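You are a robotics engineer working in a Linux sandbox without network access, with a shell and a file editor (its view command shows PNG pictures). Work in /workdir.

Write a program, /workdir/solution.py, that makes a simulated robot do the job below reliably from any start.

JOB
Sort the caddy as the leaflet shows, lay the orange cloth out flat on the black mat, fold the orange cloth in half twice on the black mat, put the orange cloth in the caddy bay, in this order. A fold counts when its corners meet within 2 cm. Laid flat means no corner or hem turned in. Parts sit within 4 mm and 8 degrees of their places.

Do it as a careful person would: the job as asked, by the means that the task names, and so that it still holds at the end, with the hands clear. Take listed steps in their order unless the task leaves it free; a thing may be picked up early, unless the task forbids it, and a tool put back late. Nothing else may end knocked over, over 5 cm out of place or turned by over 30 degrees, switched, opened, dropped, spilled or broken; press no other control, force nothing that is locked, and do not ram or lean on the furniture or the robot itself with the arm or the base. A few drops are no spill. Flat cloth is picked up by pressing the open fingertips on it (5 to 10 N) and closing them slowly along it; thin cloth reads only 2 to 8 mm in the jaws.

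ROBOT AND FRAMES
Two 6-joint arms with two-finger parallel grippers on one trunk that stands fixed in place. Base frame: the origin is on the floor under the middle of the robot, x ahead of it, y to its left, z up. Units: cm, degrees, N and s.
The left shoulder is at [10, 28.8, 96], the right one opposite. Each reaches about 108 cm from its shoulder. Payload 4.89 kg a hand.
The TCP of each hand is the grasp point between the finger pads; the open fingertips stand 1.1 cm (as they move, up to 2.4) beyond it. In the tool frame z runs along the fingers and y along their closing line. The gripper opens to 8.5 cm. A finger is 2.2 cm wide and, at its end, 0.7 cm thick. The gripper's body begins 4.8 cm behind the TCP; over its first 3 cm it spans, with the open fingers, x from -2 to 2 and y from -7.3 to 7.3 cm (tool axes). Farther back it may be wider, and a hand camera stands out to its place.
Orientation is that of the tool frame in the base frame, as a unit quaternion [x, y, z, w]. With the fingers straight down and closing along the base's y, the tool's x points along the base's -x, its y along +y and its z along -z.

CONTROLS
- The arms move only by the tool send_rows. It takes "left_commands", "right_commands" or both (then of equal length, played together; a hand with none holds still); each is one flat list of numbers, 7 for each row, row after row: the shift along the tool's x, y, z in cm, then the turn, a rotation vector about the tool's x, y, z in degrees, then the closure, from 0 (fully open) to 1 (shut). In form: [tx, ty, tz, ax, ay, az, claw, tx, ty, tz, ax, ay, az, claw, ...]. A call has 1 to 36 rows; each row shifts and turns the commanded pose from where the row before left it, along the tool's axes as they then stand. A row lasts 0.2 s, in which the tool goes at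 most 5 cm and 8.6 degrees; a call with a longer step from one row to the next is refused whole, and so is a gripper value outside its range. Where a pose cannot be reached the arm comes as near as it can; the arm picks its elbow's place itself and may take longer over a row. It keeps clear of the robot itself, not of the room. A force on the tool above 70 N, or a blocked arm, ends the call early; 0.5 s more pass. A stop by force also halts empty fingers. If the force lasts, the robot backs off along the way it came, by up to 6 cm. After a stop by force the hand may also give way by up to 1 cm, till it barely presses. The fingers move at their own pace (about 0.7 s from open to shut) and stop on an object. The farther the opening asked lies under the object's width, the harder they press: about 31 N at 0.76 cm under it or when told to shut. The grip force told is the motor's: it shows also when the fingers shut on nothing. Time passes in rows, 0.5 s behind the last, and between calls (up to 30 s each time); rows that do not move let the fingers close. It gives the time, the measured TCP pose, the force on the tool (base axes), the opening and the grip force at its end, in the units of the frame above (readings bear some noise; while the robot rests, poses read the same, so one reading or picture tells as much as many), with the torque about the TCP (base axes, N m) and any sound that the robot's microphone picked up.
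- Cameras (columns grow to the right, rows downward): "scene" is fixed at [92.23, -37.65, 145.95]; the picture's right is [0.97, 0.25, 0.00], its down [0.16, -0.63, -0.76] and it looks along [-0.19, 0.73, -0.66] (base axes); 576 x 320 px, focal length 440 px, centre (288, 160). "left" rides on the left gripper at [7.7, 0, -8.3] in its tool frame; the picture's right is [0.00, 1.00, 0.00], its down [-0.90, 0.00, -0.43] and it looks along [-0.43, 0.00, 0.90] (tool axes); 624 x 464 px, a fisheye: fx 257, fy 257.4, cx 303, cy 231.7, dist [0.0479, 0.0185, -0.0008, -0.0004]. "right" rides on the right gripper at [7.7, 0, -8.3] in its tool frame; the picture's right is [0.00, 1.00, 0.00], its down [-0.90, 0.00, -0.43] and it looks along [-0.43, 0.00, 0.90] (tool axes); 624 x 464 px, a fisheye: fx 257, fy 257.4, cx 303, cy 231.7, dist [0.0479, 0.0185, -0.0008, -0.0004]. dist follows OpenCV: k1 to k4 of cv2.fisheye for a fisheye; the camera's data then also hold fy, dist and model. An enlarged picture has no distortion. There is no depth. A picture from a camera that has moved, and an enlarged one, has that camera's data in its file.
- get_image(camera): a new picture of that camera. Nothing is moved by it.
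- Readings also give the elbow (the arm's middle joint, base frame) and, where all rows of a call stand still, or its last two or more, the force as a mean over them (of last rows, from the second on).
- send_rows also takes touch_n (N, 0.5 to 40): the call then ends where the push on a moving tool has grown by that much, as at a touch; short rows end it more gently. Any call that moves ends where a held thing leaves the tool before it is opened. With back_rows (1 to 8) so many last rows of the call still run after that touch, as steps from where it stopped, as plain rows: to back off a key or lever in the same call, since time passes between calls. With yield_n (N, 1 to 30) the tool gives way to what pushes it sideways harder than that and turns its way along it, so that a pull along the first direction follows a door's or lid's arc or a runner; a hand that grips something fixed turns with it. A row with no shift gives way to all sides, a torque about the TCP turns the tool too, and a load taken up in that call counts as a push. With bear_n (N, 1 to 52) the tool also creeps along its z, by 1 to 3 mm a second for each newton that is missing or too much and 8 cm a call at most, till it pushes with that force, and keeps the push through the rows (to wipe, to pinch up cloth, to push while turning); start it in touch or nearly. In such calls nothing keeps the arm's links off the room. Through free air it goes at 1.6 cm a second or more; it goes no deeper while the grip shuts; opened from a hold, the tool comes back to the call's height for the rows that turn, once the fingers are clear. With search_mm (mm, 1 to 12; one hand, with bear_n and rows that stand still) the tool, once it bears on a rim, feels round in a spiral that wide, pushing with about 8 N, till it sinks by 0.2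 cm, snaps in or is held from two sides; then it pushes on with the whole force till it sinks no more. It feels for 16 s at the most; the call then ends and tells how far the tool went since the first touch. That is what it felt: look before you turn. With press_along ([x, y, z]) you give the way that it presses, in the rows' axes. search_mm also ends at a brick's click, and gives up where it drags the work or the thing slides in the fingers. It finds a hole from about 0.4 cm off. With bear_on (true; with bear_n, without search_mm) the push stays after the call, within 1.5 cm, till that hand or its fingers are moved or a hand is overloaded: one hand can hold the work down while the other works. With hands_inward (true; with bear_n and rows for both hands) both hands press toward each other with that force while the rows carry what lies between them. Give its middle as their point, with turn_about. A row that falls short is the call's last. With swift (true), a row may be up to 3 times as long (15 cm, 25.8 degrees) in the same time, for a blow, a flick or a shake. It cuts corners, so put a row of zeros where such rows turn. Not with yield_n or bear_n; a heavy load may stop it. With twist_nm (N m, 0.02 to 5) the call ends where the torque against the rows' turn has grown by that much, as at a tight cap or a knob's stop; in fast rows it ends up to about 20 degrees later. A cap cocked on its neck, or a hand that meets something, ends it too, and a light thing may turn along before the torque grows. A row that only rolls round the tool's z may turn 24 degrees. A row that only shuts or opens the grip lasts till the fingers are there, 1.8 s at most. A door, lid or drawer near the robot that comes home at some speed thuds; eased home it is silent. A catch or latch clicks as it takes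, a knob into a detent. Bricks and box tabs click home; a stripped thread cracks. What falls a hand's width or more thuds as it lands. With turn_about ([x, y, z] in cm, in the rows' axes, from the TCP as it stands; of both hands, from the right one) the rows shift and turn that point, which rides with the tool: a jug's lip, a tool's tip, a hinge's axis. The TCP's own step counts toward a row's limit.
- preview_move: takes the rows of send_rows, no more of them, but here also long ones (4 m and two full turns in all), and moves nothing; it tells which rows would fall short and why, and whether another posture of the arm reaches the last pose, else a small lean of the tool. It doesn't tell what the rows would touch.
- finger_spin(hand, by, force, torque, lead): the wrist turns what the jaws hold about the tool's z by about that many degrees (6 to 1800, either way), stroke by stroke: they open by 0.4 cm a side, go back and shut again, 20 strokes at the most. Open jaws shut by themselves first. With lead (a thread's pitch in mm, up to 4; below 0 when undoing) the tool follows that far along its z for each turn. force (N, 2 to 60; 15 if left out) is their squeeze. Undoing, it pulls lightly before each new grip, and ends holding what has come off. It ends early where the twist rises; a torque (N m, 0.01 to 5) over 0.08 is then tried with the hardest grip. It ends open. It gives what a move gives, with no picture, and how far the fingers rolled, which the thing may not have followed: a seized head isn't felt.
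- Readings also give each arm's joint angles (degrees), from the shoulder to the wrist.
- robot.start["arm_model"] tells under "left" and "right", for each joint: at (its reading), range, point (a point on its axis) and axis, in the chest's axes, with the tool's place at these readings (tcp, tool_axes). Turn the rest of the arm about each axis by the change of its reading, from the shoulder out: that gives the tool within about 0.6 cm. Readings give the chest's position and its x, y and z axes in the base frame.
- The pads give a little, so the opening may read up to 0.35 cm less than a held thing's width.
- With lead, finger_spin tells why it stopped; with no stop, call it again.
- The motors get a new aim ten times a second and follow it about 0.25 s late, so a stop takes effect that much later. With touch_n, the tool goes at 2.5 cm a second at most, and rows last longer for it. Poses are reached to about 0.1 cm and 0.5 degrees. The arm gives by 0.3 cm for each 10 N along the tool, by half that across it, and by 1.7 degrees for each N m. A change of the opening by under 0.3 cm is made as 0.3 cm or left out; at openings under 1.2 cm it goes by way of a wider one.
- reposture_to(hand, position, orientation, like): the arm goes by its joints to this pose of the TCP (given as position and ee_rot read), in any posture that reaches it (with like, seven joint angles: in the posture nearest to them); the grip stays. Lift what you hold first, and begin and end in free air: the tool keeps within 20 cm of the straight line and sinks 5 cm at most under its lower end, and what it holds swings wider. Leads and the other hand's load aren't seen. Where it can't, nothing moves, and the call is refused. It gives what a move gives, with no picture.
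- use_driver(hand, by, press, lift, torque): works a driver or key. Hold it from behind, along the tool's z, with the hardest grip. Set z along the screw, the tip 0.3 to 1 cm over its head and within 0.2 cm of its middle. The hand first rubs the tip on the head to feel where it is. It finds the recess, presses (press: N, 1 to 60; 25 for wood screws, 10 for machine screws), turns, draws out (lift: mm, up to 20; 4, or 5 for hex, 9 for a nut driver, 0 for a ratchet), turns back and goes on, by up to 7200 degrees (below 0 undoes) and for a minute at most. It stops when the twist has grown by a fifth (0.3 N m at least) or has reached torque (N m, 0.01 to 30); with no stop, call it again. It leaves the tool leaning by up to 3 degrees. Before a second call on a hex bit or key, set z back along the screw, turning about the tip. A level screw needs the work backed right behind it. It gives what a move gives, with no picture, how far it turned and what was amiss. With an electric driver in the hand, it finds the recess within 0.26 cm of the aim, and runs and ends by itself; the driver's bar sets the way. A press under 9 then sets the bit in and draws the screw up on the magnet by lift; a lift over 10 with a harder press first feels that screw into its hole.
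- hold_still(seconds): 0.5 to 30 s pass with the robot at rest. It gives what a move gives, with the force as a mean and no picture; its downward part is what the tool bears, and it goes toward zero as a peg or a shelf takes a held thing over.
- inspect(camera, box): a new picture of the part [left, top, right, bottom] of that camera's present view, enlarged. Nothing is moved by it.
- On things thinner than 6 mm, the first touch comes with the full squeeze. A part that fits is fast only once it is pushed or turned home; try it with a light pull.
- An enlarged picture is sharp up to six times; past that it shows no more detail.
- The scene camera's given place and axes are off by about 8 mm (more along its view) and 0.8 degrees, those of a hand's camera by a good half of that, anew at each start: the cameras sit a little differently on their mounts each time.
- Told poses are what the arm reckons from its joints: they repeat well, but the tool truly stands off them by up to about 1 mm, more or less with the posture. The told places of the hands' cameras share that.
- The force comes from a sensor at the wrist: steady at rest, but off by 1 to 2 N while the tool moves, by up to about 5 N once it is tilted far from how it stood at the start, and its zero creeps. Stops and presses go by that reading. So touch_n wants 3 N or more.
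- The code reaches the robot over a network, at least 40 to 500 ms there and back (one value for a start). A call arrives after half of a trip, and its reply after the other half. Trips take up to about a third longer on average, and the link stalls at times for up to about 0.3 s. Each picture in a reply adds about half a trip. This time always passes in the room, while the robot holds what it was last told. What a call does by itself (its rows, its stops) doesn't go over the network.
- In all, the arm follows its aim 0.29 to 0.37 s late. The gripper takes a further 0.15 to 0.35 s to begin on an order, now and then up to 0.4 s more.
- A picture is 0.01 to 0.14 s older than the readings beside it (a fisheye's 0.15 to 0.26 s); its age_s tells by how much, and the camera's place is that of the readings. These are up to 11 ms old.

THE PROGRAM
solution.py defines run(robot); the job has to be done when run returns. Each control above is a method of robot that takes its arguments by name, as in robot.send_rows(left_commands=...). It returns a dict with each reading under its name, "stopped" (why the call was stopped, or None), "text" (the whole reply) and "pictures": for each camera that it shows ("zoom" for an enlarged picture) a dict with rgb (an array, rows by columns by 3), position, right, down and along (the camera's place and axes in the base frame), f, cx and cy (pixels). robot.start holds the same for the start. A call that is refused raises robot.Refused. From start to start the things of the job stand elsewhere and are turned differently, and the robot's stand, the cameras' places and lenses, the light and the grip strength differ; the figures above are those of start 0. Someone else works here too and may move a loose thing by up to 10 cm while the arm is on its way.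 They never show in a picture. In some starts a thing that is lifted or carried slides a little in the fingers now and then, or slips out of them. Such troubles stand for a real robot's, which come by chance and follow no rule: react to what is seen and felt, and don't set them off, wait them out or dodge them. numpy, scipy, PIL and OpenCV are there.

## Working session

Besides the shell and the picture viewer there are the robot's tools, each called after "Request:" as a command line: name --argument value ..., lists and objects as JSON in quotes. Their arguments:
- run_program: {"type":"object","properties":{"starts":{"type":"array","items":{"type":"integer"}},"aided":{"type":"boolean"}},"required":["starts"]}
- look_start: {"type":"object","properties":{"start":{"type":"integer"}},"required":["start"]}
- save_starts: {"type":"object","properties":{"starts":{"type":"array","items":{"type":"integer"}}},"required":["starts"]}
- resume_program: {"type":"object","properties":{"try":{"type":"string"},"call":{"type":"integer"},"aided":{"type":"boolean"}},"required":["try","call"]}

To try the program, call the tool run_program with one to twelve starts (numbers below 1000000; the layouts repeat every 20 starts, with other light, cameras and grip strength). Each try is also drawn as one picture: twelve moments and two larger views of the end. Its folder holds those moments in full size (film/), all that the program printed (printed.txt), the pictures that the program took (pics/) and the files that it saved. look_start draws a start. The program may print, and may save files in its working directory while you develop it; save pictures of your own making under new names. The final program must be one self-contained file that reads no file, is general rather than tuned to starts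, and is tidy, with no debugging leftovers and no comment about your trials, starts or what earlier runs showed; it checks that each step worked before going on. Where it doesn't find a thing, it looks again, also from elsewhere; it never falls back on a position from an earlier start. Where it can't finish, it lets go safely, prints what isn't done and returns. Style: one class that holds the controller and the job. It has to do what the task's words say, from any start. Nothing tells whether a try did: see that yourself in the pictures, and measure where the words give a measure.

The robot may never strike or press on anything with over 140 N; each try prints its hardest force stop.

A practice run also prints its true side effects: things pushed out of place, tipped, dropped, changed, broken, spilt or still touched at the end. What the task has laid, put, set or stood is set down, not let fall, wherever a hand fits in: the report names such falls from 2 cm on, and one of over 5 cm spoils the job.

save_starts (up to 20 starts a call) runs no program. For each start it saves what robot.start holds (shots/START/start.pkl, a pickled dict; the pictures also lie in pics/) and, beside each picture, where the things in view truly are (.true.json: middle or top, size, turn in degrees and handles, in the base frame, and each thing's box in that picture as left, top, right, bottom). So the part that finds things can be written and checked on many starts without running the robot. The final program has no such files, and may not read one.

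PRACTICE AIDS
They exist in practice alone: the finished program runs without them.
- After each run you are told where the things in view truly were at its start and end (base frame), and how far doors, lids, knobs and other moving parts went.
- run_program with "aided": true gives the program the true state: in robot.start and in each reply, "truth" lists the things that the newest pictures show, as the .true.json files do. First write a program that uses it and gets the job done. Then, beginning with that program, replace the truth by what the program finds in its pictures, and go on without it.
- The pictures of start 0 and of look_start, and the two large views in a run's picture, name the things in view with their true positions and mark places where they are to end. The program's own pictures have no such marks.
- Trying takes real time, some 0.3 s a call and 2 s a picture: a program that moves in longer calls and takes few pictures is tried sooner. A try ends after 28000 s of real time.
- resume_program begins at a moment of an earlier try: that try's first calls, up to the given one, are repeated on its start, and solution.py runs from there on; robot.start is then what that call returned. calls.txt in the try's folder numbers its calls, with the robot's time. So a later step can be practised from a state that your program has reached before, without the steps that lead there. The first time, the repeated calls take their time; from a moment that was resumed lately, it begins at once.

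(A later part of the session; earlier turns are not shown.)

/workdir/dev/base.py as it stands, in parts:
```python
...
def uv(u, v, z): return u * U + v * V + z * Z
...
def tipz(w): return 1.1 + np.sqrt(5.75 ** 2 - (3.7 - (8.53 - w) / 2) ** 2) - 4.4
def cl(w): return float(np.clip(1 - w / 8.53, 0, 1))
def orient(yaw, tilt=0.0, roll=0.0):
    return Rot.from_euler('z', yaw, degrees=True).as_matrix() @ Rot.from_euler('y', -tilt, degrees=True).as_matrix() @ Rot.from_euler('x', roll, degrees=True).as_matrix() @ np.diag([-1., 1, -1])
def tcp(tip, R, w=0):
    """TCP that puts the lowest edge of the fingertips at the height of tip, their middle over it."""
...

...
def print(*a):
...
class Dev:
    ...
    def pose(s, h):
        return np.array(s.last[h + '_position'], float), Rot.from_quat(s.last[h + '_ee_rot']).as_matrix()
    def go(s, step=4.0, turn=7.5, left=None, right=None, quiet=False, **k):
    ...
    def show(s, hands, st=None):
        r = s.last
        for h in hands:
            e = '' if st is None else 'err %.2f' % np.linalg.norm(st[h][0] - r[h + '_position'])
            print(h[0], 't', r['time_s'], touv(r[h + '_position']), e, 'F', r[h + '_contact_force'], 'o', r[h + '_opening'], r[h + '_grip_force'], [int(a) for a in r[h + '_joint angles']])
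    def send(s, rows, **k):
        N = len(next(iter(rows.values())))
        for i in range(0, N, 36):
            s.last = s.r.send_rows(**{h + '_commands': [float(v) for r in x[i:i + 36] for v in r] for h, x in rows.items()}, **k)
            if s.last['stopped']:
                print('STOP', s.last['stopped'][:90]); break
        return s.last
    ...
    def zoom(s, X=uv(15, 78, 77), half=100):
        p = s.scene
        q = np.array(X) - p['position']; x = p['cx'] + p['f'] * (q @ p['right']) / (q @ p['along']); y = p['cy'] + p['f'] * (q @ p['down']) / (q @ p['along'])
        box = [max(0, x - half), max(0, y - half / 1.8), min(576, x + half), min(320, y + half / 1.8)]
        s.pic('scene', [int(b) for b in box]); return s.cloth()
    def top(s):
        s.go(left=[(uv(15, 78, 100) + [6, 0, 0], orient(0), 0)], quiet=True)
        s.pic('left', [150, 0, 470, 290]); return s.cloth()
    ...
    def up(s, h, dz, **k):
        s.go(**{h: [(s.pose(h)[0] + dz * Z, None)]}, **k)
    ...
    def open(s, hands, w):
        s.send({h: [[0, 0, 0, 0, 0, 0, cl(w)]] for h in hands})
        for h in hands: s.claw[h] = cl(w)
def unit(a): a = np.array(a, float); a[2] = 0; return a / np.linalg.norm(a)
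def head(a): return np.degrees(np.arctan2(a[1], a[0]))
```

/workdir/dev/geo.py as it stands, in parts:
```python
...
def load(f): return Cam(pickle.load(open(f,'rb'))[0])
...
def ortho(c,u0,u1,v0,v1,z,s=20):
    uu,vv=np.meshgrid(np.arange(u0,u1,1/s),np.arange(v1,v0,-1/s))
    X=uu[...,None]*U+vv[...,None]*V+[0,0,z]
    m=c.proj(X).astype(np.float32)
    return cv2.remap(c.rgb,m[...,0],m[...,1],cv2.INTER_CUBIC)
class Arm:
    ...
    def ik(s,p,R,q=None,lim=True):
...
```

```bash
cd /workdir; cat solution.py; ls; ls runs | tail -5
```

```text
import numpy as np, cv2, pickle, time
from scipy.spatial.transform import Rotation as Rot
U = np.array([1, -1, 0]) / 2 ** .5; V = np.array([1, 1, 0]) / 2 ** .5; Z = np.array([0, 0, 1.])
def uv(u, v, z): return u * U + v * V + z * Z
def touv(p): p = np.array(p); return np.stack([p @ U, p @ V, p[..., 2]], -1).round(1).tolist()
def tipz(w): return 1.1 + np.sqrt(5.75 ** 2 - (3.7 - (8.53 - w) / 2) ** 2) - 4.4
def cl(w): return float(np.clip(1 - w / 8.53, 0, 1))
def orient(yaw, tilt=0.0, roll=0.0):
    return Rot.from_euler('z', yaw, degrees=True).as_matrix() @ Rot.from_euler('y', -tilt, degrees=True).as_matrix() @ Rot.from_euler('x', roll, degrees=True).as_matrix() @ np.diag([-1., 1, -1])
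def tcp(tip, R, w=0):
    """TCP that puts the lowest edge of the fingertips at the height of tip, their middle over it."""
    return np.array(tip) - R[:, 2] * tipz(w) + Z * (1.1 * abs(R[2, 0]) + (w / 2 + .7) * abs(R[2, 1]))

LOG = open('log.txt', 'w')
def print(*a):
    LOG.write(' '.join(map(str, a)) + '\n'); LOG.flush()
class Dev:
    def __init__(s, robot):
        s.r = robot; s.last = robot.start; s.n = 0; s.t0 = time.time()
        s.claw = {h: (1. if s.last[h + '_opening'] < 1.2 else cl(s.last[h + '_opening'])) for h in ('left', 'right')}
        s.scene = (robot.start.get('pictures') or {}).get('scene') or robot.get_image(camera='scene')['pictures']['scene']
    def pose(s, h):
        return np.array(s.last[h + '_position'], float), Rot.from_quat(s.last[h + '_ee_rot']).as_matrix()
    def go(s, step=4.0, turn=7.5, left=None, right=None, quiet=False, **k):
        ways = {h: w for h, w in (('left', left), ('right', right)) if w}
        st = {h: s.pose(h) for h in ways}; rows = {h: [] for h in ways}
        for i in range(max(map(len, ways.values()))):
            seg = {}; n = 1
            for h, way in ways.items():
                p, R = st[h]; w = way[i] if i < len(way) else (None, None)
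                q = p if w[0] is None else np.array(w[0], float); Q = R if w[1] is None else w[1]
                if len(w) > 2: s.claw[h] = w[2]
                rv = Rot.from_matrix(R.T @ Q).as_rotvec(degrees=True)
                n = max(n, int(np.ceil(max(np.linalg.norm(q - p) / step, np.linalg.norm(rv) / turn))))
                seg[h] = q - p, rv; st[h] = q, Q; seg[h] += (R,)
            for h, (d, rv, R) in seg.items():
                dR = Rot.from_rotvec(rv / n, degrees=True).as_matrix()
                for _ in range(n):
                    rows[h].append([*(R.T @ d / n), *(rv / n), s.claw[h]]); R = R @ dR
        s.send(rows, **k)
        if not quiet: s.show(ways, st)
        return s.last
    def show(s, hands, st=None):
        r = s.last
        for h in hands:
            e = '' if st is None else 'err %.2f' % np.linalg.norm(st[h][0] - r[h + '_position'])
            print(h[0], 't', r['time_s'], touv(r[h + '_position']), e, 'F', r[h + '_contact_force'], 'o', r[h + '_opening'], r[h + '_grip_force'], [int(a) for a in r[h + '_joint angles']])
    def send(s, rows, **k):
        N = len(next(iter(rows.values())))
        for i in range(0, N, 36):
            s.last = s.r.send_rows(**{h + '_commands': [float(v) for r in x[i:i + 36] for v in r] for h, x in rows.items()}, **k)
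            if s.last['stopped']:
                print('STOP', s.last['stopped'][:90]); break
        return s.last
    def pic(s, cam, box=None, name=None):
        r = s.r.get_image(camera=cam) if box is None else s.r.inspect(camera=cam, box=box)
        p = r['pictures'][cam if box is None else 'zoom']
        name = name or 'e%02d' % s.n; s.n += 1
        pickle.dump((p, r.get('truth'), {k: v for k, v in s.last.items() if k != 'pictures'}), open(name + '.pkl', 'wb'))
        cv2.imwrite(name + '.png', np.ascontiguousarray(p['rgb'][:, :, ::-1]))
        s.truth = r.get('truth')
        return p
    def cloth(s):
        T = s.truth
        for t in (T.get('things', []) if isinstance(T, dict) else T or []):
            if t['name'] == 'orange cloth':
                c = np.array(t['own_corners'])
                print('  e%02d cloth' % (s.n - 1), touv(c), 'open', t['lies_open'], 'top', t['top_z'], {k: v for k, v in t.items() if k not in ('name','centre','corners','own_corners','lies_open','top_z','box')} or '', 'wall', int(time.time() - s.t0))
                return c
    def zoom(s, X=uv(15, 78, 77), half=100):
        p = s.scene
        q = np.array(X) - p['position']; x = p['cx'] + p['f'] * (q @ p['right']) / (q @ p['along']); y = p['cy'] + p['f'] * (q @ p['down']) / (q @ p['along'])
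        box = [max(0, x - half), max(0, y - half / 1.8), min(576, x + half), min(320, y + half / 1.8)]
        s.pic('scene', [int(b) for b in box]); return s.cloth()
    def top(s):
        s.go(left=[(uv(15, 78, 100) + [6, 0, 0], orient(0), 0)], quiet=True)
        s.pic('left', [150, 0, 470, 290]); return s.cloth()
    def pinch(s, h, tip, R, w=4.0, force=7, high=6):
        P = tcp(tip, R, w)
        s.go(**{h: [(P + high * Z, R, cl(w)), (P + 1.2 * Z, R)]}, quiet=True)
        s.go(**{h: [(P - Z, R)]}, touch_n=4, step=0.25)
        down = (R.T @ -Z).tolist()
        s.send({h: [[0, 0, 0, 0, 0, 0, x] for x in np.r_[[cl(w)] * 3, np.linspace(cl(w), 1, 10), 1, 1]]}, bear_n=force, press_along=down); s.claw[h] = 1.
        s.show([h])
        if s.last['stopped']: s.send({h: [[0, 0, 0, 0, 0, 0, 1]]}); s.show([h])
    def up(s, h, dz, **k):
        s.go(**{h: [(s.pose(h)[0] + dz * Z, None)]}, **k)
    def release(s, h, w=4.0, n=5):
        s.send({h: [[0, 0, 0, 0, 0, 0, x] for x in np.r_[np.linspace(1, cl(w), n), cl(w)]]}); s.claw[h] = cl(w)

    def hem(s, h, edge, inward, R, gather=2.5, out=0.5, force=7, high=5):
        w = gather + out; sg = np.sign(R[:, 1] @ inward)
        P = tcp(edge + inward * (gather - w / 2), R, w)
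        s.go(**{h: [(P + high * Z, R, cl(w)), (P + 1.0 * Z, R)]}, quiet=True)
        s.go(**{h: [(P - Z, R)]}, touch_n=4, step=0.25, quiet=True)
        down = (R.T @ -Z).tolist(); n = 6
        rows = [[0, 0, 0, 0, 0, 0, cl(w)]] * 2 + [[0, sg * w / 2 / n, 0, 0, 0, 0, x] for x in np.linspace(cl(w), 1, n + 1)[1:]] + [[0, 0, 0, 0, 0, 0, 1]]
        s.send({h: rows}, bear_n=force, press_along=down); s.claw[h] = 1.
        s.show([h])
        if s.last['stopped']: s.send({h: [[0, 0, 0, 0, 0, 0, 1]]}); s.show([h])
    def pinch2(s, grips, w=4.5, force=7, high=5):
        P = {h: tcp(t, R, w) for h, (t, R) in grips.items()}
        s.go(**{h: [(P[h] + high * Z, R, cl(w)), (P[h] + 1.2 * Z, R)] for h, (t, R) in grips.items()}, quiet=True)
        for h, (t, R) in grips.items():
            s.go(**{h: [(P[h] - Z, R)]}, touch_n=3, step=0.25, quiet=True)
        s.send({h: [[0, 0, 0, 0, 0, 0, cl(w)]] * 4 for h in grips}, bear_n=force)
        ws = list(np.linspace(w, 1.6, int(round((w - 1.6) / .7)) + 1)[1:]) + [0, 0]
        s.send({h: [[0, 0, 0, 0, 0, 0, cl(x)] for x in ws] for h in grips}, bear_n=force)
        for h in grips: s.claw[h] = 1.
        s.show(grips)
        if s.last['stopped']: s.send({h: [[0, 0, 0, 0, 0, 0, 1]] for h in grips}); s.show(grips)
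    def open(s, hands, w):
        s.send({h: [[0, 0, 0, 0, 0, 0, cl(w)]] for h in hands})
        for h in hands: s.claw[h] = cl(w)
def unit(a): a = np.array(a, float); a[2] = 0; return a / np.linalg.norm(a)
def head(a): return np.degrees(np.arctan2(a[1], a[0]))

def run(robot):
    d = Dev(robot)
    c=d.zoom(half=80)
    e=unit(c[0]+c[3]-c[1]-c[2]); n=np.cross(e,Z)
    p=c.mean(0)+6.6*n; p[2]=74.6
    R=orient(head(n)); Q=tcp(p,R,8.5)
    d.go(left=[(Q+6*Z,R,0),(Q+1.5*Z,R)],quiet=True)
    d.go(left=[(Q-Z,R)],touch_n=3,step=.25)
    d.send({'left':[[0,0,0,0,0,0,0]]*3},bear_n=5)
    T=uv(15.5,71,d.pose('left')[0][2]); R2=orient(-135)
    d.go(left=[(T,R2)],turn=4,bear_n=5)
    d.up('left',10)
    c=d.zoom(half=80)
    e=unit(c[0]+c[3]-c[1]-c[2]); n=np.cross(e,Z)
    m=c.mean(0); m[2]=74.7
    pl=m+2*n; pr=m+11.5*n
    RL=orient(head(n),10); RR=orient(head(-n),22)
    d.go(left=[(pl+14*Z,RL)],right=[(pr+14*Z-8*V,RR)])
    d.pinch2({'right':(pr,RR),'left':(pl,RL)},5.5)
    d.zoom(half=80)
    def both(*w,step=1.5):
        d.go(left=[(tcp(pl+u*e+z*Z,RL),RL) for u,z in w],right=[(tcp(pr+u*e+z*Z,RR),RR) for u,z in w],step=step)
    both((0,13),(-8,14))
    d.zoom(half=80)
    both((-7,11),(-2,8),(5,2.5),(10,0.4))
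    d.zoom(half=80)
    d.open(['left','right'],3.5)
    d.go(step=1.5,left=[(d.pose('left')[0]+10*Z,None)],right=[(d.pose('right')[0]+10*Z,None)])
    d.go(right=[(uv(25,45,98),RR)])
    c=d.zoom(half=80)
    d.top()
    p=c.mean(0)+6.3*e+6.3*n; p[2]=75
    R=orient(45)
    d.pinch2({'left':(p,R)},7)
    d.zoom(half=80)
    d.go(left=[(tcp(p+10*Z,R),R)],step=1.5)
    d.zoom(half=80)
    q=uv(14,82,74.6)
    d.go(left=[(tcp(q+10*Z,R),R),(tcp(q+1.2*Z,R),R)],step=1.5)
    d.go(left=[(tcp(q-Z,R),R)],touch_n=3,step=.25)
    d.send({'left':[[0,0,0,0,0,0,cl(x)] for x in (2.5,4,5.5,7)]},bear_n=3); d.claw['left']=cl(7)
    d.up('left',10)
    d.zoom(half=80)
    d.top()
dev
pics
runs
shots
solution.py
start0
v
011_start1
012_start1
013_start1
014_start1
015_start1
```

```bash
cd /workdir; cat dev/geo.py; cat dev/mont.py dev/ov.py dev/last.sh
```

```text
import numpy as np, cv2, pickle
from scipy.spatial.transform import Rotation as Rot
class Cam:
    def __init__(s,p):
        s.p=p; s.rgb=p['rgb']; s.c=np.array(p['position'],float)
        R=np.array([p['right'],p['down'],p['along']],float).T
        u,_,vt=np.linalg.svd(R); s.R=u@vt
        s.f=np.array([p['f'],p.get('fy',p['f'])]); s.o=np.array([p['cx'],p['cy']]); s.k=np.array(p['dist']) if p.get('model')=='fisheye' else None
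    def proj(s,X):
        q=(np.asarray(X,float)-s.c)@s.R
        if s.k is None: return q[...,:2]/q[...,2:]*s.f+s.o
        r=np.hypot(q[...,0],q[...,1])+1e-12; t=np.arctan2(r,q[...,2]); t2=t*t
        d=t*(1+t2*(s.k[0]+t2*(s.k[1]+t2*(s.k[2]+t2*s.k[3]))))
        return q[...,:2]*(d/r)[...,None]*s.f+s.o
    def ray(s,px):
        m=(np.asarray(px,float)-s.o)/s.f
        if s.k is None: d=np.concatenate([m,np.ones(m.shape[:-1]+(1,))],-1)
        else:
            r=np.linalg.norm(m,axis=-1)+1e-12; t=r.copy()
            for _ in range(12):
                t2=t*t; t=r/(1+t2*(s.k[0]+t2*(s.k[1]+t2*(s.k[2]+t2*s.k[3]))))
            d=np.concatenate([m*(np.sin(t)/r)[...,None],np.cos(t)[...,None]],-1)
        d=d@s.R.T
        return d/np.linalg.norm(d,axis=-1,keepdims=True)
    def hit(s,px,z):
        d=s.ray(px); return s.c+d*((z-s.c[2])/d[...,2])[...,None]
def tri(obs):
    A=np.zeros((3,3)); b=np.zeros(3)
    for c,px in obs:
        d=c.ray(px); M=np.eye(3)-np.outer(d,d); A+=M; b+=M@c.c
    return np.linalg.solve(A,b)
def load(f): return Cam(pickle.load(open(f,'rb'))[0])
U=np.array([1,-1,0])/2**.5; V=np.array([1,1,0])/2**.5
def ortho(c,u0,u1,v0,v1,z,s=20):
    uu,vv=np.meshgrid(np.arange(u0,u1,1/s),np.arange(v1,v0,-1/s))
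    X=uu[...,None]*U+vv[...,None]*V+[0,0,z]
    m=c.proj(X).astype(np.float32)
    return cv2.remap(c.rgb,m[...,0],m[...,1],cv2.INTER_CUBIC)
class Arm:
    def __init__(s,m,chest=(0,0,96)):
        k=[i for i in range(7) if np.linalg.norm(m['axis'][i])>.5]
        s.at=np.array(m['at'])[k]; s.rng=np.array(m['range'])[k]; s.pt=np.array(m['point'])[k]+chest
        s.ax=np.array(m['axis'])[k]; s.ax/=np.linalg.norm(s.ax,axis=1)[:,None]
        s.tcp=np.array(m['tcp'])+chest; s.R=np.array(m['tool_axes']).T
    def fk(s,q):
        R=np.eye(3); t=np.zeros(3); P=[];A=[]
        for i in range(6):
            P.append(R@s.pt[i]+t); A.append(R@s.ax[i])
            Q=Rot.from_rotvec(s.ax[i]*np.radians(q[i]-s.at[i])).as_matrix()
            t=t+R@(s.pt[i]-Q@s.pt[i]); R=R@Q
        return R@s.tcp+t,R@s.R,np.array(P),np.array(A)
    def ik(s,p,R,q=None,lim=True):
        q=s.at.copy() if q is None else np.array(q,float)
        for _ in range(100):
            x,Q,P,A=s.fk(q)
            e=np.r_[p-x,20*Rot.from_matrix(R@Q.T).as_rotvec()]
            if np.linalg.norm(e)<.02: break
            J=np.vstack([np.cross(A,x-P).T,20*A.T])
            d=J.T@np.linalg.solve(J@J.T+1*np.eye(6),e); d=np.degrees(d); d*=min(1,15/np.abs(d).max())
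            q=q+d; q[:5]=np.clip(q[:5],s.rng[:5,0],s.rng[:5,1])
        q[5]=(q[5]+180)%360-180
        return q,np.linalg.norm(e)
import sys,cv2,numpy as np,glob,os
out=sys.argv[1]; cols=int(sys.argv[2]); W=int(sys.argv[3]); fs=sys.argv[4:]
ims=[]
for f in fs:
    im=cv2.imread(f); h=int(im.shape[0]*W/im.shape[1]); im=cv2.resize(im,(W,h),interpolation=cv2.INTER_AREA)
    cv2.putText(im,os.path.basename(f)[:-4],(3,14),0,0.5,(0,255,255),1); ims.append(im)
rows=[]
for i in range(0,len(ims),cols):
    r=ims[i:i+cols]; H=max(a.shape[0] for a in r)
    r=[np.pad(a,((0,H-a.shape[0]),(0,0),(0,0))) for a in r]+[np.zeros((H,W,3),np.uint8)]*(cols-len(r))
    rows.append(np.hstack(r))
cv2.imwrite(out,np.vstack(rows))
import sys; sys.path.insert(0,'/workdir/dev')
from geo import *
import os
def grid(f,u0=-5,u1=40,v0=56,v1=101,s=10,z=74.4):
    p,T,_=pickle.load(open(f,'rb')); c=Cam(p); im=ortho(c,u0,u1,v0,v1,z,s)[:,:,::-1].copy()
    for u in range(0,u1,10):
        for v in range(60,v1,10): cv2.drawMarker(im,(int((u-u0)*s),int((v1-v)*s)),(255,255,0),0,6)
    for t in (T.get('things',[]) if isinstance(T,dict) else T or []):
        if t['name']=='orange cloth':
            for i,q in enumerate(np.array(t['own_corners'])):
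                cv2.circle(im,(int((q@U-u0)*s),int((v1-q@V)*s)),3,(0,255,0),1)
            cv2.putText(im,str(t['lies_open']),(5,30),0,.5,(255,255,255))
    cv2.putText(im,f.split('/')[-2][4:]+' '+os.path.basename(f)[:-4],(5,14),0,.5,(255,255,255))
    return im
if __name__=='__main__':
    cols=int(sys.argv[1]); s=int(sys.argv[2]); ims=[grid(f,s=s) for f in sys.argv[3:]]
    while len(ims)%cols: ims.append(ims[0]*0)
    cv2.imwrite('/workdir/v/m.png',np.vstack([np.hstack(ims[i:i+cols]) for i in range(0,len(ims),cols)]))
# prints the folders of the newest run
n=$(ls -d /workdir/runs/* | sort | tail -1 | sed 's/_start.*//'); ls -d ${n}_* | sort -V
```

Request:
resume_program --try "015_start1" --call 51 --aided true

```text
start 1: the program ran to its end; ended at 186 s after 39 calls; force stops 0; side effects: none; picture: runs/016_start1/film.png
truly, at the start (base frame, cm): blue guitar polish bottle middle [83.8, 27.0, 79.1], turned -45.0 degrees; yellow fretboard oil bottle middle [88.5, 22.3, 78.6], turned -45.0 degrees; green string cleaner bottle middle [77.4, 25.2, 78.1], turned -45.0 degrees; white nut lubricant bottle middle [86.8, 15.9, 77.6], turned -45.0 degrees; red wax pot middle [75.7, 18.9, 76.5], turned -45.0 degrees; purple coarse fret eraser middle [80.4, 14.2, 76.7], turned -45.0 degrees; pink fine fret eraser middle [82.1, 20.6, 76.7], turned -45.0 degrees; orange cloth middle [96.6, 35.7, 75.6], its own corners [[96.6, 45.8, 74.1], [87.1, 35.0, 74.1], [99.2, 26.5, 74.1], [108.1, 36.4, 74.2]], 32% lying open; black mat top [66.5, 44.6, 74.2], turned -45.0 degrees; caddy bay top [82.1, 20.6, 74.7], turned -45.0 degrees; blue t-shirt middle [32.9, 81.8, 77.1], its own corners (two of the hem, then the upper outer ends) [[25.4, 80.7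, 74.4], [29.5, 80.1, 74.4], [39.2, 78.3, 74.3], [22.3, 84.5, 74.3]], the middle of its top edge [43.8, 88.8, 75.6], 18% lying open
truly, at the end (base frame, cm): blue guitar polish bottle middle [83.8, 27.0, 79.1], turned -45.0 degrees; yellow fretboard oil bottle middle [88.5, 22.3, 78.6], turned -45.0 degrees; green string cleaner bottle middle [77.4, 25.2, 78.1], turned -45.0 degrees; white nut lubricant bottle middle [86.8, 15.9, 77.6], turned -45.0 degrees; red wax pot middle [75.7, 18.9, 76.5], turned -45.0 degrees; purple coarse fret eraser middle [80.4, 14.2, 76.7], turned -45.0 degrees; pink fine fret eraser middle [82.1, 20.6, 76.7], turned -45.0 degrees; orange cloth middle [68.1, 48.0, 75.0], its own corners [[72.4, 54.1, 74.7], [65.8, 56.7, 74.3], [67.0, 56.9, 74.3], [67.5, 54.8, 74.3]], 25% lying open; black mat top [66.5, 44.6, 74.2], turned -45.0 degrees; caddy bay top [82.1, 20.6, 74.7], turned -45.0 degrees; leaflet middle [102.5, 57.9, 87.3], turned -44.0 degrees; care kit caddy middle [86.3, 16.3, 75.3], turned -45.0 degrees
```

```bash
cd /workdir; r=$(sh dev/last.sh); grep -E "cloth|\]  F|left the" $r/log.txt; python3 dev/mont.py v/m.png 4 400 $r/e*.png
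```

```text
  e00 cloth [[11.7, 93.5, 75.1], [10.6, 65.6, 74.6], [10.8, 65.8, 74.5], [12.7, 93.1, 74.4]] open 0.52 top 75.8  wall 1
  e01 cloth [[29.4, 78.3, 75.2], [1.5, 77.4, 74.6], [1.7, 77.4, 74.4], [29.1, 77.4, 74.3]] open 0.52 top 75.8  wall 43
r t 143.3 [15.7, 65.6, 77.0]  F [-0.5, 0.0, 7.6] o 0.76 29.3 [48, 65, 0, 51, 139, 90, 1]
l t 143.3 [15.5, 76.0, 76.9]  F [-2.1, -1.2, 9.2] o 0.52 19.9 [-16, 34, 0, 103, 129, 85, -150]
  e02 cloth [[24.7, 80.0, 74.9], [3.7, 77.6, 74.6], [3.9, 77.6, 74.4], [27.4, 76.8, 74.7]] open 0.43 top 76.6  wall 89
  e03 cloth [[9.3, 79.0, 78.4], [6.9, 75.4, 76.5], [7.9, 75.7, 76.1], [8.3, 75.5, 76.1]] open 0.1 top 90.5  wall 110
  e04 cloth [[18.2, 79.6, 74.3], [13.0, 76.9, 74.4], [13.1, 77.1, 74.3], [14.2, 75.4, 74.3]] open 0.26 top 77.5  wall 133
  e05 cloth [[18.1, 79.6, 74.3], [12.9, 77.1, 74.4], [13.0, 77.2, 74.3], [14.1, 75.7, 74.3]] open 0.26 top 77.8  wall 155
  e06 cloth [[18.1, 79.6, 74.3], [12.9, 77.1, 74.4], [13.0, 77.2, 74.3], [14.1, 75.7, 74.3]] open 0.26 top 77.8  wall 161
l t 171.5 [21.0, 71.4, 77.1]  F [1.5, 0.5, 7.4] o 1.08 31.8 [-6, 33, 0, 107, 140, 90, 38]
  e07 cloth [[19.1, 77.4, 76.7], [15.0, 76.1, 74.3], [15.7, 77.5, 74.3], [17.1, 75.9, 74.3]] open 0.2 top 78.6  wall 209
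  e08 cloth [[20.0, 77.6, 85.9], [16.8, 76.2, 81.3], [17.5, 77.6, 81.3], [18.5, 76.2, 82.4]] open 0.16 top 88.2  wall 224
  e09 cloth [[12.9, 89.4, 74.7], [6.4, 86.6, 74.3], [7.1, 87.6, 74.3], [9.0, 86.5, 74.3]] open 0.25 top 77.6  wall 271
  e10 cloth [[12.9, 89.4, 74.7], [6.4, 86.6, 74.3], [7.1, 87.6, 74.3], [9.0, 86.5, 74.3]] open 0.25 top 77.6  wall 274
```

View /workdir/v/m.png

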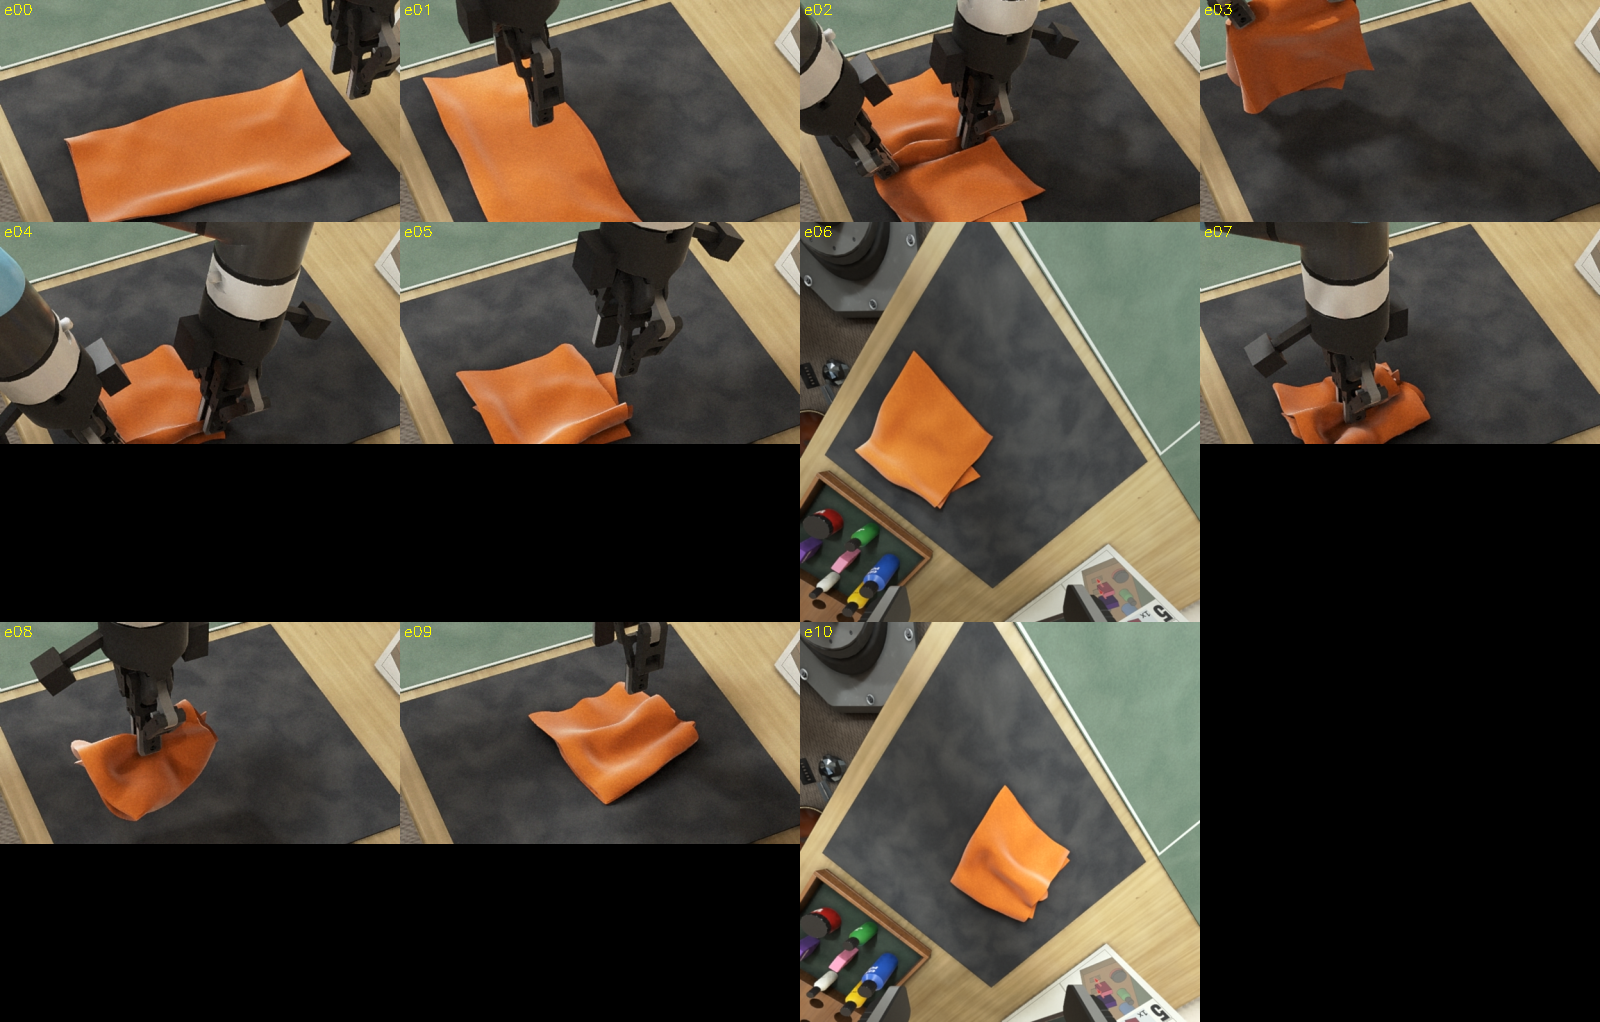

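```bash
cd /workdir; cat > /tmp/a.py <<'E'
import sys; sys.path.insert(0,'dev')
from geo import *
c=load('runs/016_start1/e06.pkl')
print(c.c, c.f, c.o)
im=ortho(c,-10,50,45,75,74.0,20)[:,:,::-1].copy()
for v in range(46,75,2):
    cv2.line(im,(0,(75-v)*20),(30,(75-v)*20),(0,255,255)); cv2.putText(im,str(v),(32,(75-v)*20+4),0,.4,(0,255,255))
    cv2.line(im,(600,(75-v)*20),(630,(75-v)*20),(0,255,255))
a=cv2.imread('start0/pics/000_scene.png'); b=cv2.imread('start0/pics/000_right.png')
a=cv2.resize(a,(576,320)); 
row=np.zeros((464,1200,3),np.uint8); row[:320,:576]=a; row[:,576:]=cv2.resize(b,(624,464))
cv2.imwrite('v/m.png',np.vstack([im,row]))
E
python3 /tmp/a.py
```

```text
[ 64.19  44.6  108.4 ] [333.7 333.7] [293.9 496.7]
```

View /workdir/v/m.png

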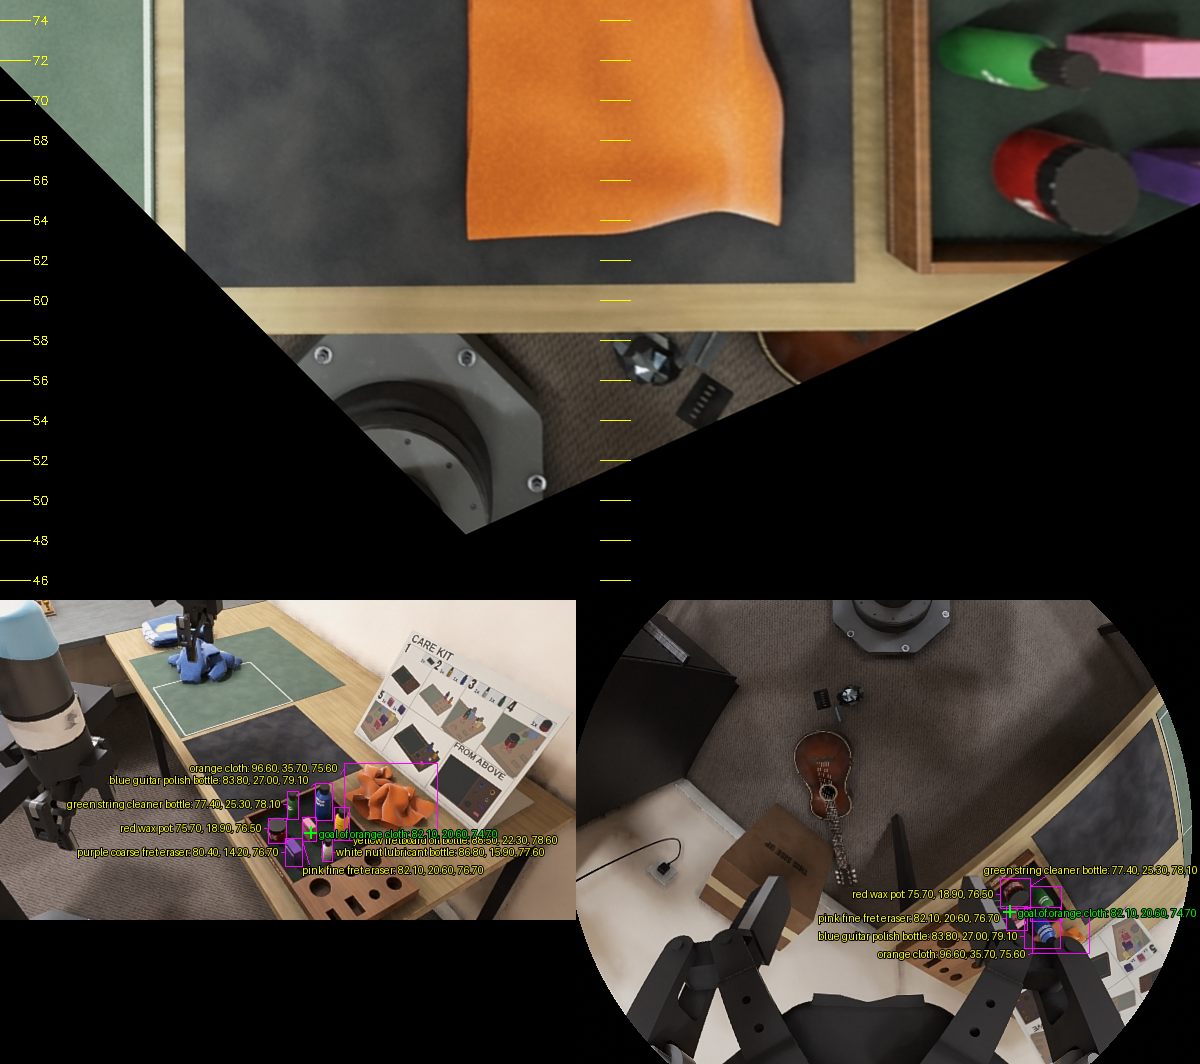

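```bash
cd /workdir; cat >> dev/base.py <<'E'
EDGE = 58.6
def side(pitch, skew=0):
    """Tool heading along +v, pitched down, closing in the upright plane."""
    R = orient(-45 + skew, 0, 90 - pitch)
    assert R[:, 2] @ V * (90 - pitch) >= -1e-6
    return R
def shove(d, p, n, T, n2, w=8.5, force=5):
    """press on p with the open fingers (heading n), take it to T (heading n2)"""
    R = orient(head(n)); Q = tcp([p[0], p[1], 74.6], R, w)
    d.go(left=[(Q + 6 * Z, R, cl(w)), (Q + 1.8 * Z, R)], quiet=True)
    d.go(left=[(Q - Z, R)], touch_n=3, step=.25, quiet=True)
    d.send({'left': [[0, 0, 0, 0, 0, 0, cl(w)]] * 3}, bear_n=force)
    d.go(left=[([T[0], T[1], d.pose('left')[0][2]], orient(head(n2)))], turn=4, step=1.5, bear_n=force)
    d.up('left', 8, quiet=True)
def edge_grip(d, u, pitch=30, w=5.0, z=74.3, out=0.4):
    R = side(pitch); y = R[:, 1] * np.sign(R[2, 1]); z_ = R[:, 2]
    at = lambda tip, w: tip + y * w / 2 - z_ * tipz(w)
    low = uv(u, EDGE - out, 71)
    d.go(left=[(uv(u, EDGE - 8, 86), R, cl(w)), (at(low - 5 * V, w), R), (at(low, w), R)])
    d.zoom(uv(u, 62, 76), 60)
    tip = uv(u, EDGE - out, z)
    d.go(left=[(at(tip, w), R)], step=1)
    d.zoom(uv(u, 62, 76), 60)
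    d.go(left=[(at(tip, x), R, cl(x)) for x in (4, 3, 2, 0)], step=4)
    d.send({'left': [[0, 0, 0, 0, 0, 0, 1]]}); d.show(['left'])
    return tip
def tips(tip, pitch, skew=0):
    R = side(pitch, skew); return tip - R[:, 2] * tipz(0), R
E
cat dev/base.py > solution.py; cat >> solution.py <<'E'
def run(robot):
    d = Dev(robot)
    c=d.zoom(half=80)
    e=unit(c[0]+c[3]-c[1]-c[2]); n=np.cross(e,Z)*np.sign(np.cross(e,Z)@(uv(0,0,0)-U))
    near=(c[1]+c[2])/2
    p=near+6.6*n+12*e
    d.go(right=[(uv(35,35,100),None)],quiet=True)
    shove(d,p,-n,uv(18,EDGE-3.3+12,0),U)
    d.go(left=[(uv(12,60,100),None)],quiet=True)
    c=d.zoom(half=90)
    u=(c[1]+c[2])@U/2-6.7; far=(c[0]+c[3])/2; over=EDGE-(c[1]+c[2])@V/2
    tip=edge_grip(d,u)
    d.zoom(uv(u,62,76),60)
    depth=over-0.4; uf=far@U-6.7; vf=far@V-depth; v0=tip@V
    way=[]
    for f,h,pt in ((.08,4,40),(.25,8,60),(.5,9.5,85)):
        way.append(tips(uv(u+(uf-u)*f,v0+(vf-v0)*f,74.3+h),pt))
    d.go(left=way,step=1.5)
    d.zoom(half=90)
    way=[]
    for f,h,pt in ((.75,7,105),(.92,3.5,115),(1,1.3,120)):
        way.append(tips(uv(u+(uf-u)*f,v0+(vf-v0)*f,74.3+h),pt))
    d.go(left=way,step=1.5)
    d.zoom(half=80)
    R=d.pose('left')[1]
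    d.go(left=[(d.pose('left')[0]+1*Z,R,cl(3))]); d.open(['left'],3)
    d.go(left=[(d.pose('left')[0]-5*R[:,2],R),(d.pose('left')[0]-5*R[:,2]+8*Z,R)],step=1.5)
    c=d.zoom(half=80)
    d.top()
E
python3 -c "
import sys; sys.path.insert(0,'dev')
from geo import *
import os; os.chdir('/tmp')
exec(open('/workdir/dev/base.py').read().replace('def print','def print2'))
s=pickle.load(open('/workdir/shots/1/start.pkl','rb')); A=Arm(s['arm_model']['left']); q=None
for v,z,pt in ((50,86,90),(50,86,60),(50,86,30),(53,72,30),(58,74.5,30),(64,82,60),(70,84,90),(81,76,120)):
    p,R=tips(uv(18,v,z),pt); q,e=A.ik(p,R,q); print(v,z,pt,q.round(),round(e,2),R[:,2].round(2))
"
```

```text
50 86 90 [  8.   6. 125. 131.  90. -37.] 0.0 [ 0.  0. -1.]
50 86 60 [ 23.  10. 132. 154. 118. -25.] 0.01 [ 0.35  0.35 -0.87]
50 86 30 [ 36.  27. 134. 175. 149. -17.] 0.0 [ 0.61  0.61 -0.5 ]
53 72 30 [ 32.  54. 129. 204. 148. -24.] 0.02 [ 0.61  0.61 -0.5 ]
58 74.5 30 [ 26.  52. 129. 211. 145. -35.] 0.01 [ 0.61  0.61 -0.5 ]
64 82 60 [  7.  21. 128. 169. 113. -42.] 0.01 [ 0.35  0.35 -0.87]
70 84 90 [ -8.  20. 110. 130.  90. -53.] 0.0 [ 0.  0. -1.]
81 76 120 [-20.  47.  75.  95.  78. -68.] 0.0 [-0.35 -0.35 -0.87]
```

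Request:
resume_program --try "015_start1" --call 51 --aided true

```text
start 1: the program ran to its end; ended at 155 s after 27 calls; force stops 0; side effects: none; picture: runs/017_start1/film.png
truly, at the start (base frame, cm): blue guitar polish bottle middle [83.8, 27.0, 79.1], turned -45.0 degrees; yellow fretboard oil bottle middle [88.5, 22.3, 78.6], turned -45.0 degrees; green string cleaner bottle middle [77.4, 25.2, 78.1], turned -45.0 degrees; white nut lubricant bottle middle [86.8, 15.9, 77.6], turned -45.0 degrees; red wax pot middle [75.7, 18.9, 76.5], turned -45.0 degrees; purple coarse fret eraser middle [80.4, 14.2, 76.7], turned -45.0 degrees; pink fine fret eraser middle [82.1, 20.6, 76.7], turned -45.0 degrees; orange cloth middle [96.6, 35.7, 75.6], its own corners [[96.6, 45.8, 74.1], [87.1, 35.0, 74.1], [99.2, 26.5, 74.1], [108.1, 36.4, 74.2]], 32% lying open; black mat top [66.5, 44.6, 74.2], turned -45.0 degrees; caddy bay top [82.1, 20.6, 74.7], turned -45.0 degrees; blue t-shirt middle [32.9, 81.8, 77.1], its own corners (two of the hem, then the upper outer ends) [[25.4, 80.7, 74.4], [29.5, 80.1, 74.4], [39.2, 78.3, 74.3], [22.3, 84.5, 74.3]], the middle of its top edge [43.8, 88.8, 75.6], 18% lying open
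truly, at the end (base frame, cm): blue guitar polish bottle middle [83.8, 27.0, 79.1], turned -45.0 degrees; yellow fretboard oil bottle middle [88.5, 22.3, 78.6], turned -45.0 degrees; green string cleaner bottle middle [77.4, 25.2, 78.1], turned -45.0 degrees; white nut lubricant bottle middle [86.8, 15.9, 77.6], turned -45.0 degrees; red wax pot middle [75.7, 18.9, 76.5], turned -45.0 degrees; purple coarse fret eraser middle [80.4, 14.2, 76.7], turned -45.0 degrees; pink fine fret eraser middle [82.1, 20.6, 76.7], turned -45.0 degrees; orange cloth middle [70.4, 38.2, 74.5], its own corners [[70.0, 53.9, 75.2], [59.0, 29.5, 74.7], [58.9, 29.2, 74.5], [70.8, 53.2, 74.4]], 52% lying open; black mat top [66.5, 44.6, 74.2], turned -45.0 degrees; caddy bay top [82.1, 20.6, 74.7], turned -45.0 degrees; leaflet middle [102.5, 57.9, 87.3], turned -44.0 degrees; care kit caddy middle [86.3, 16.3, 75.3], turned -45.0 degrees
```

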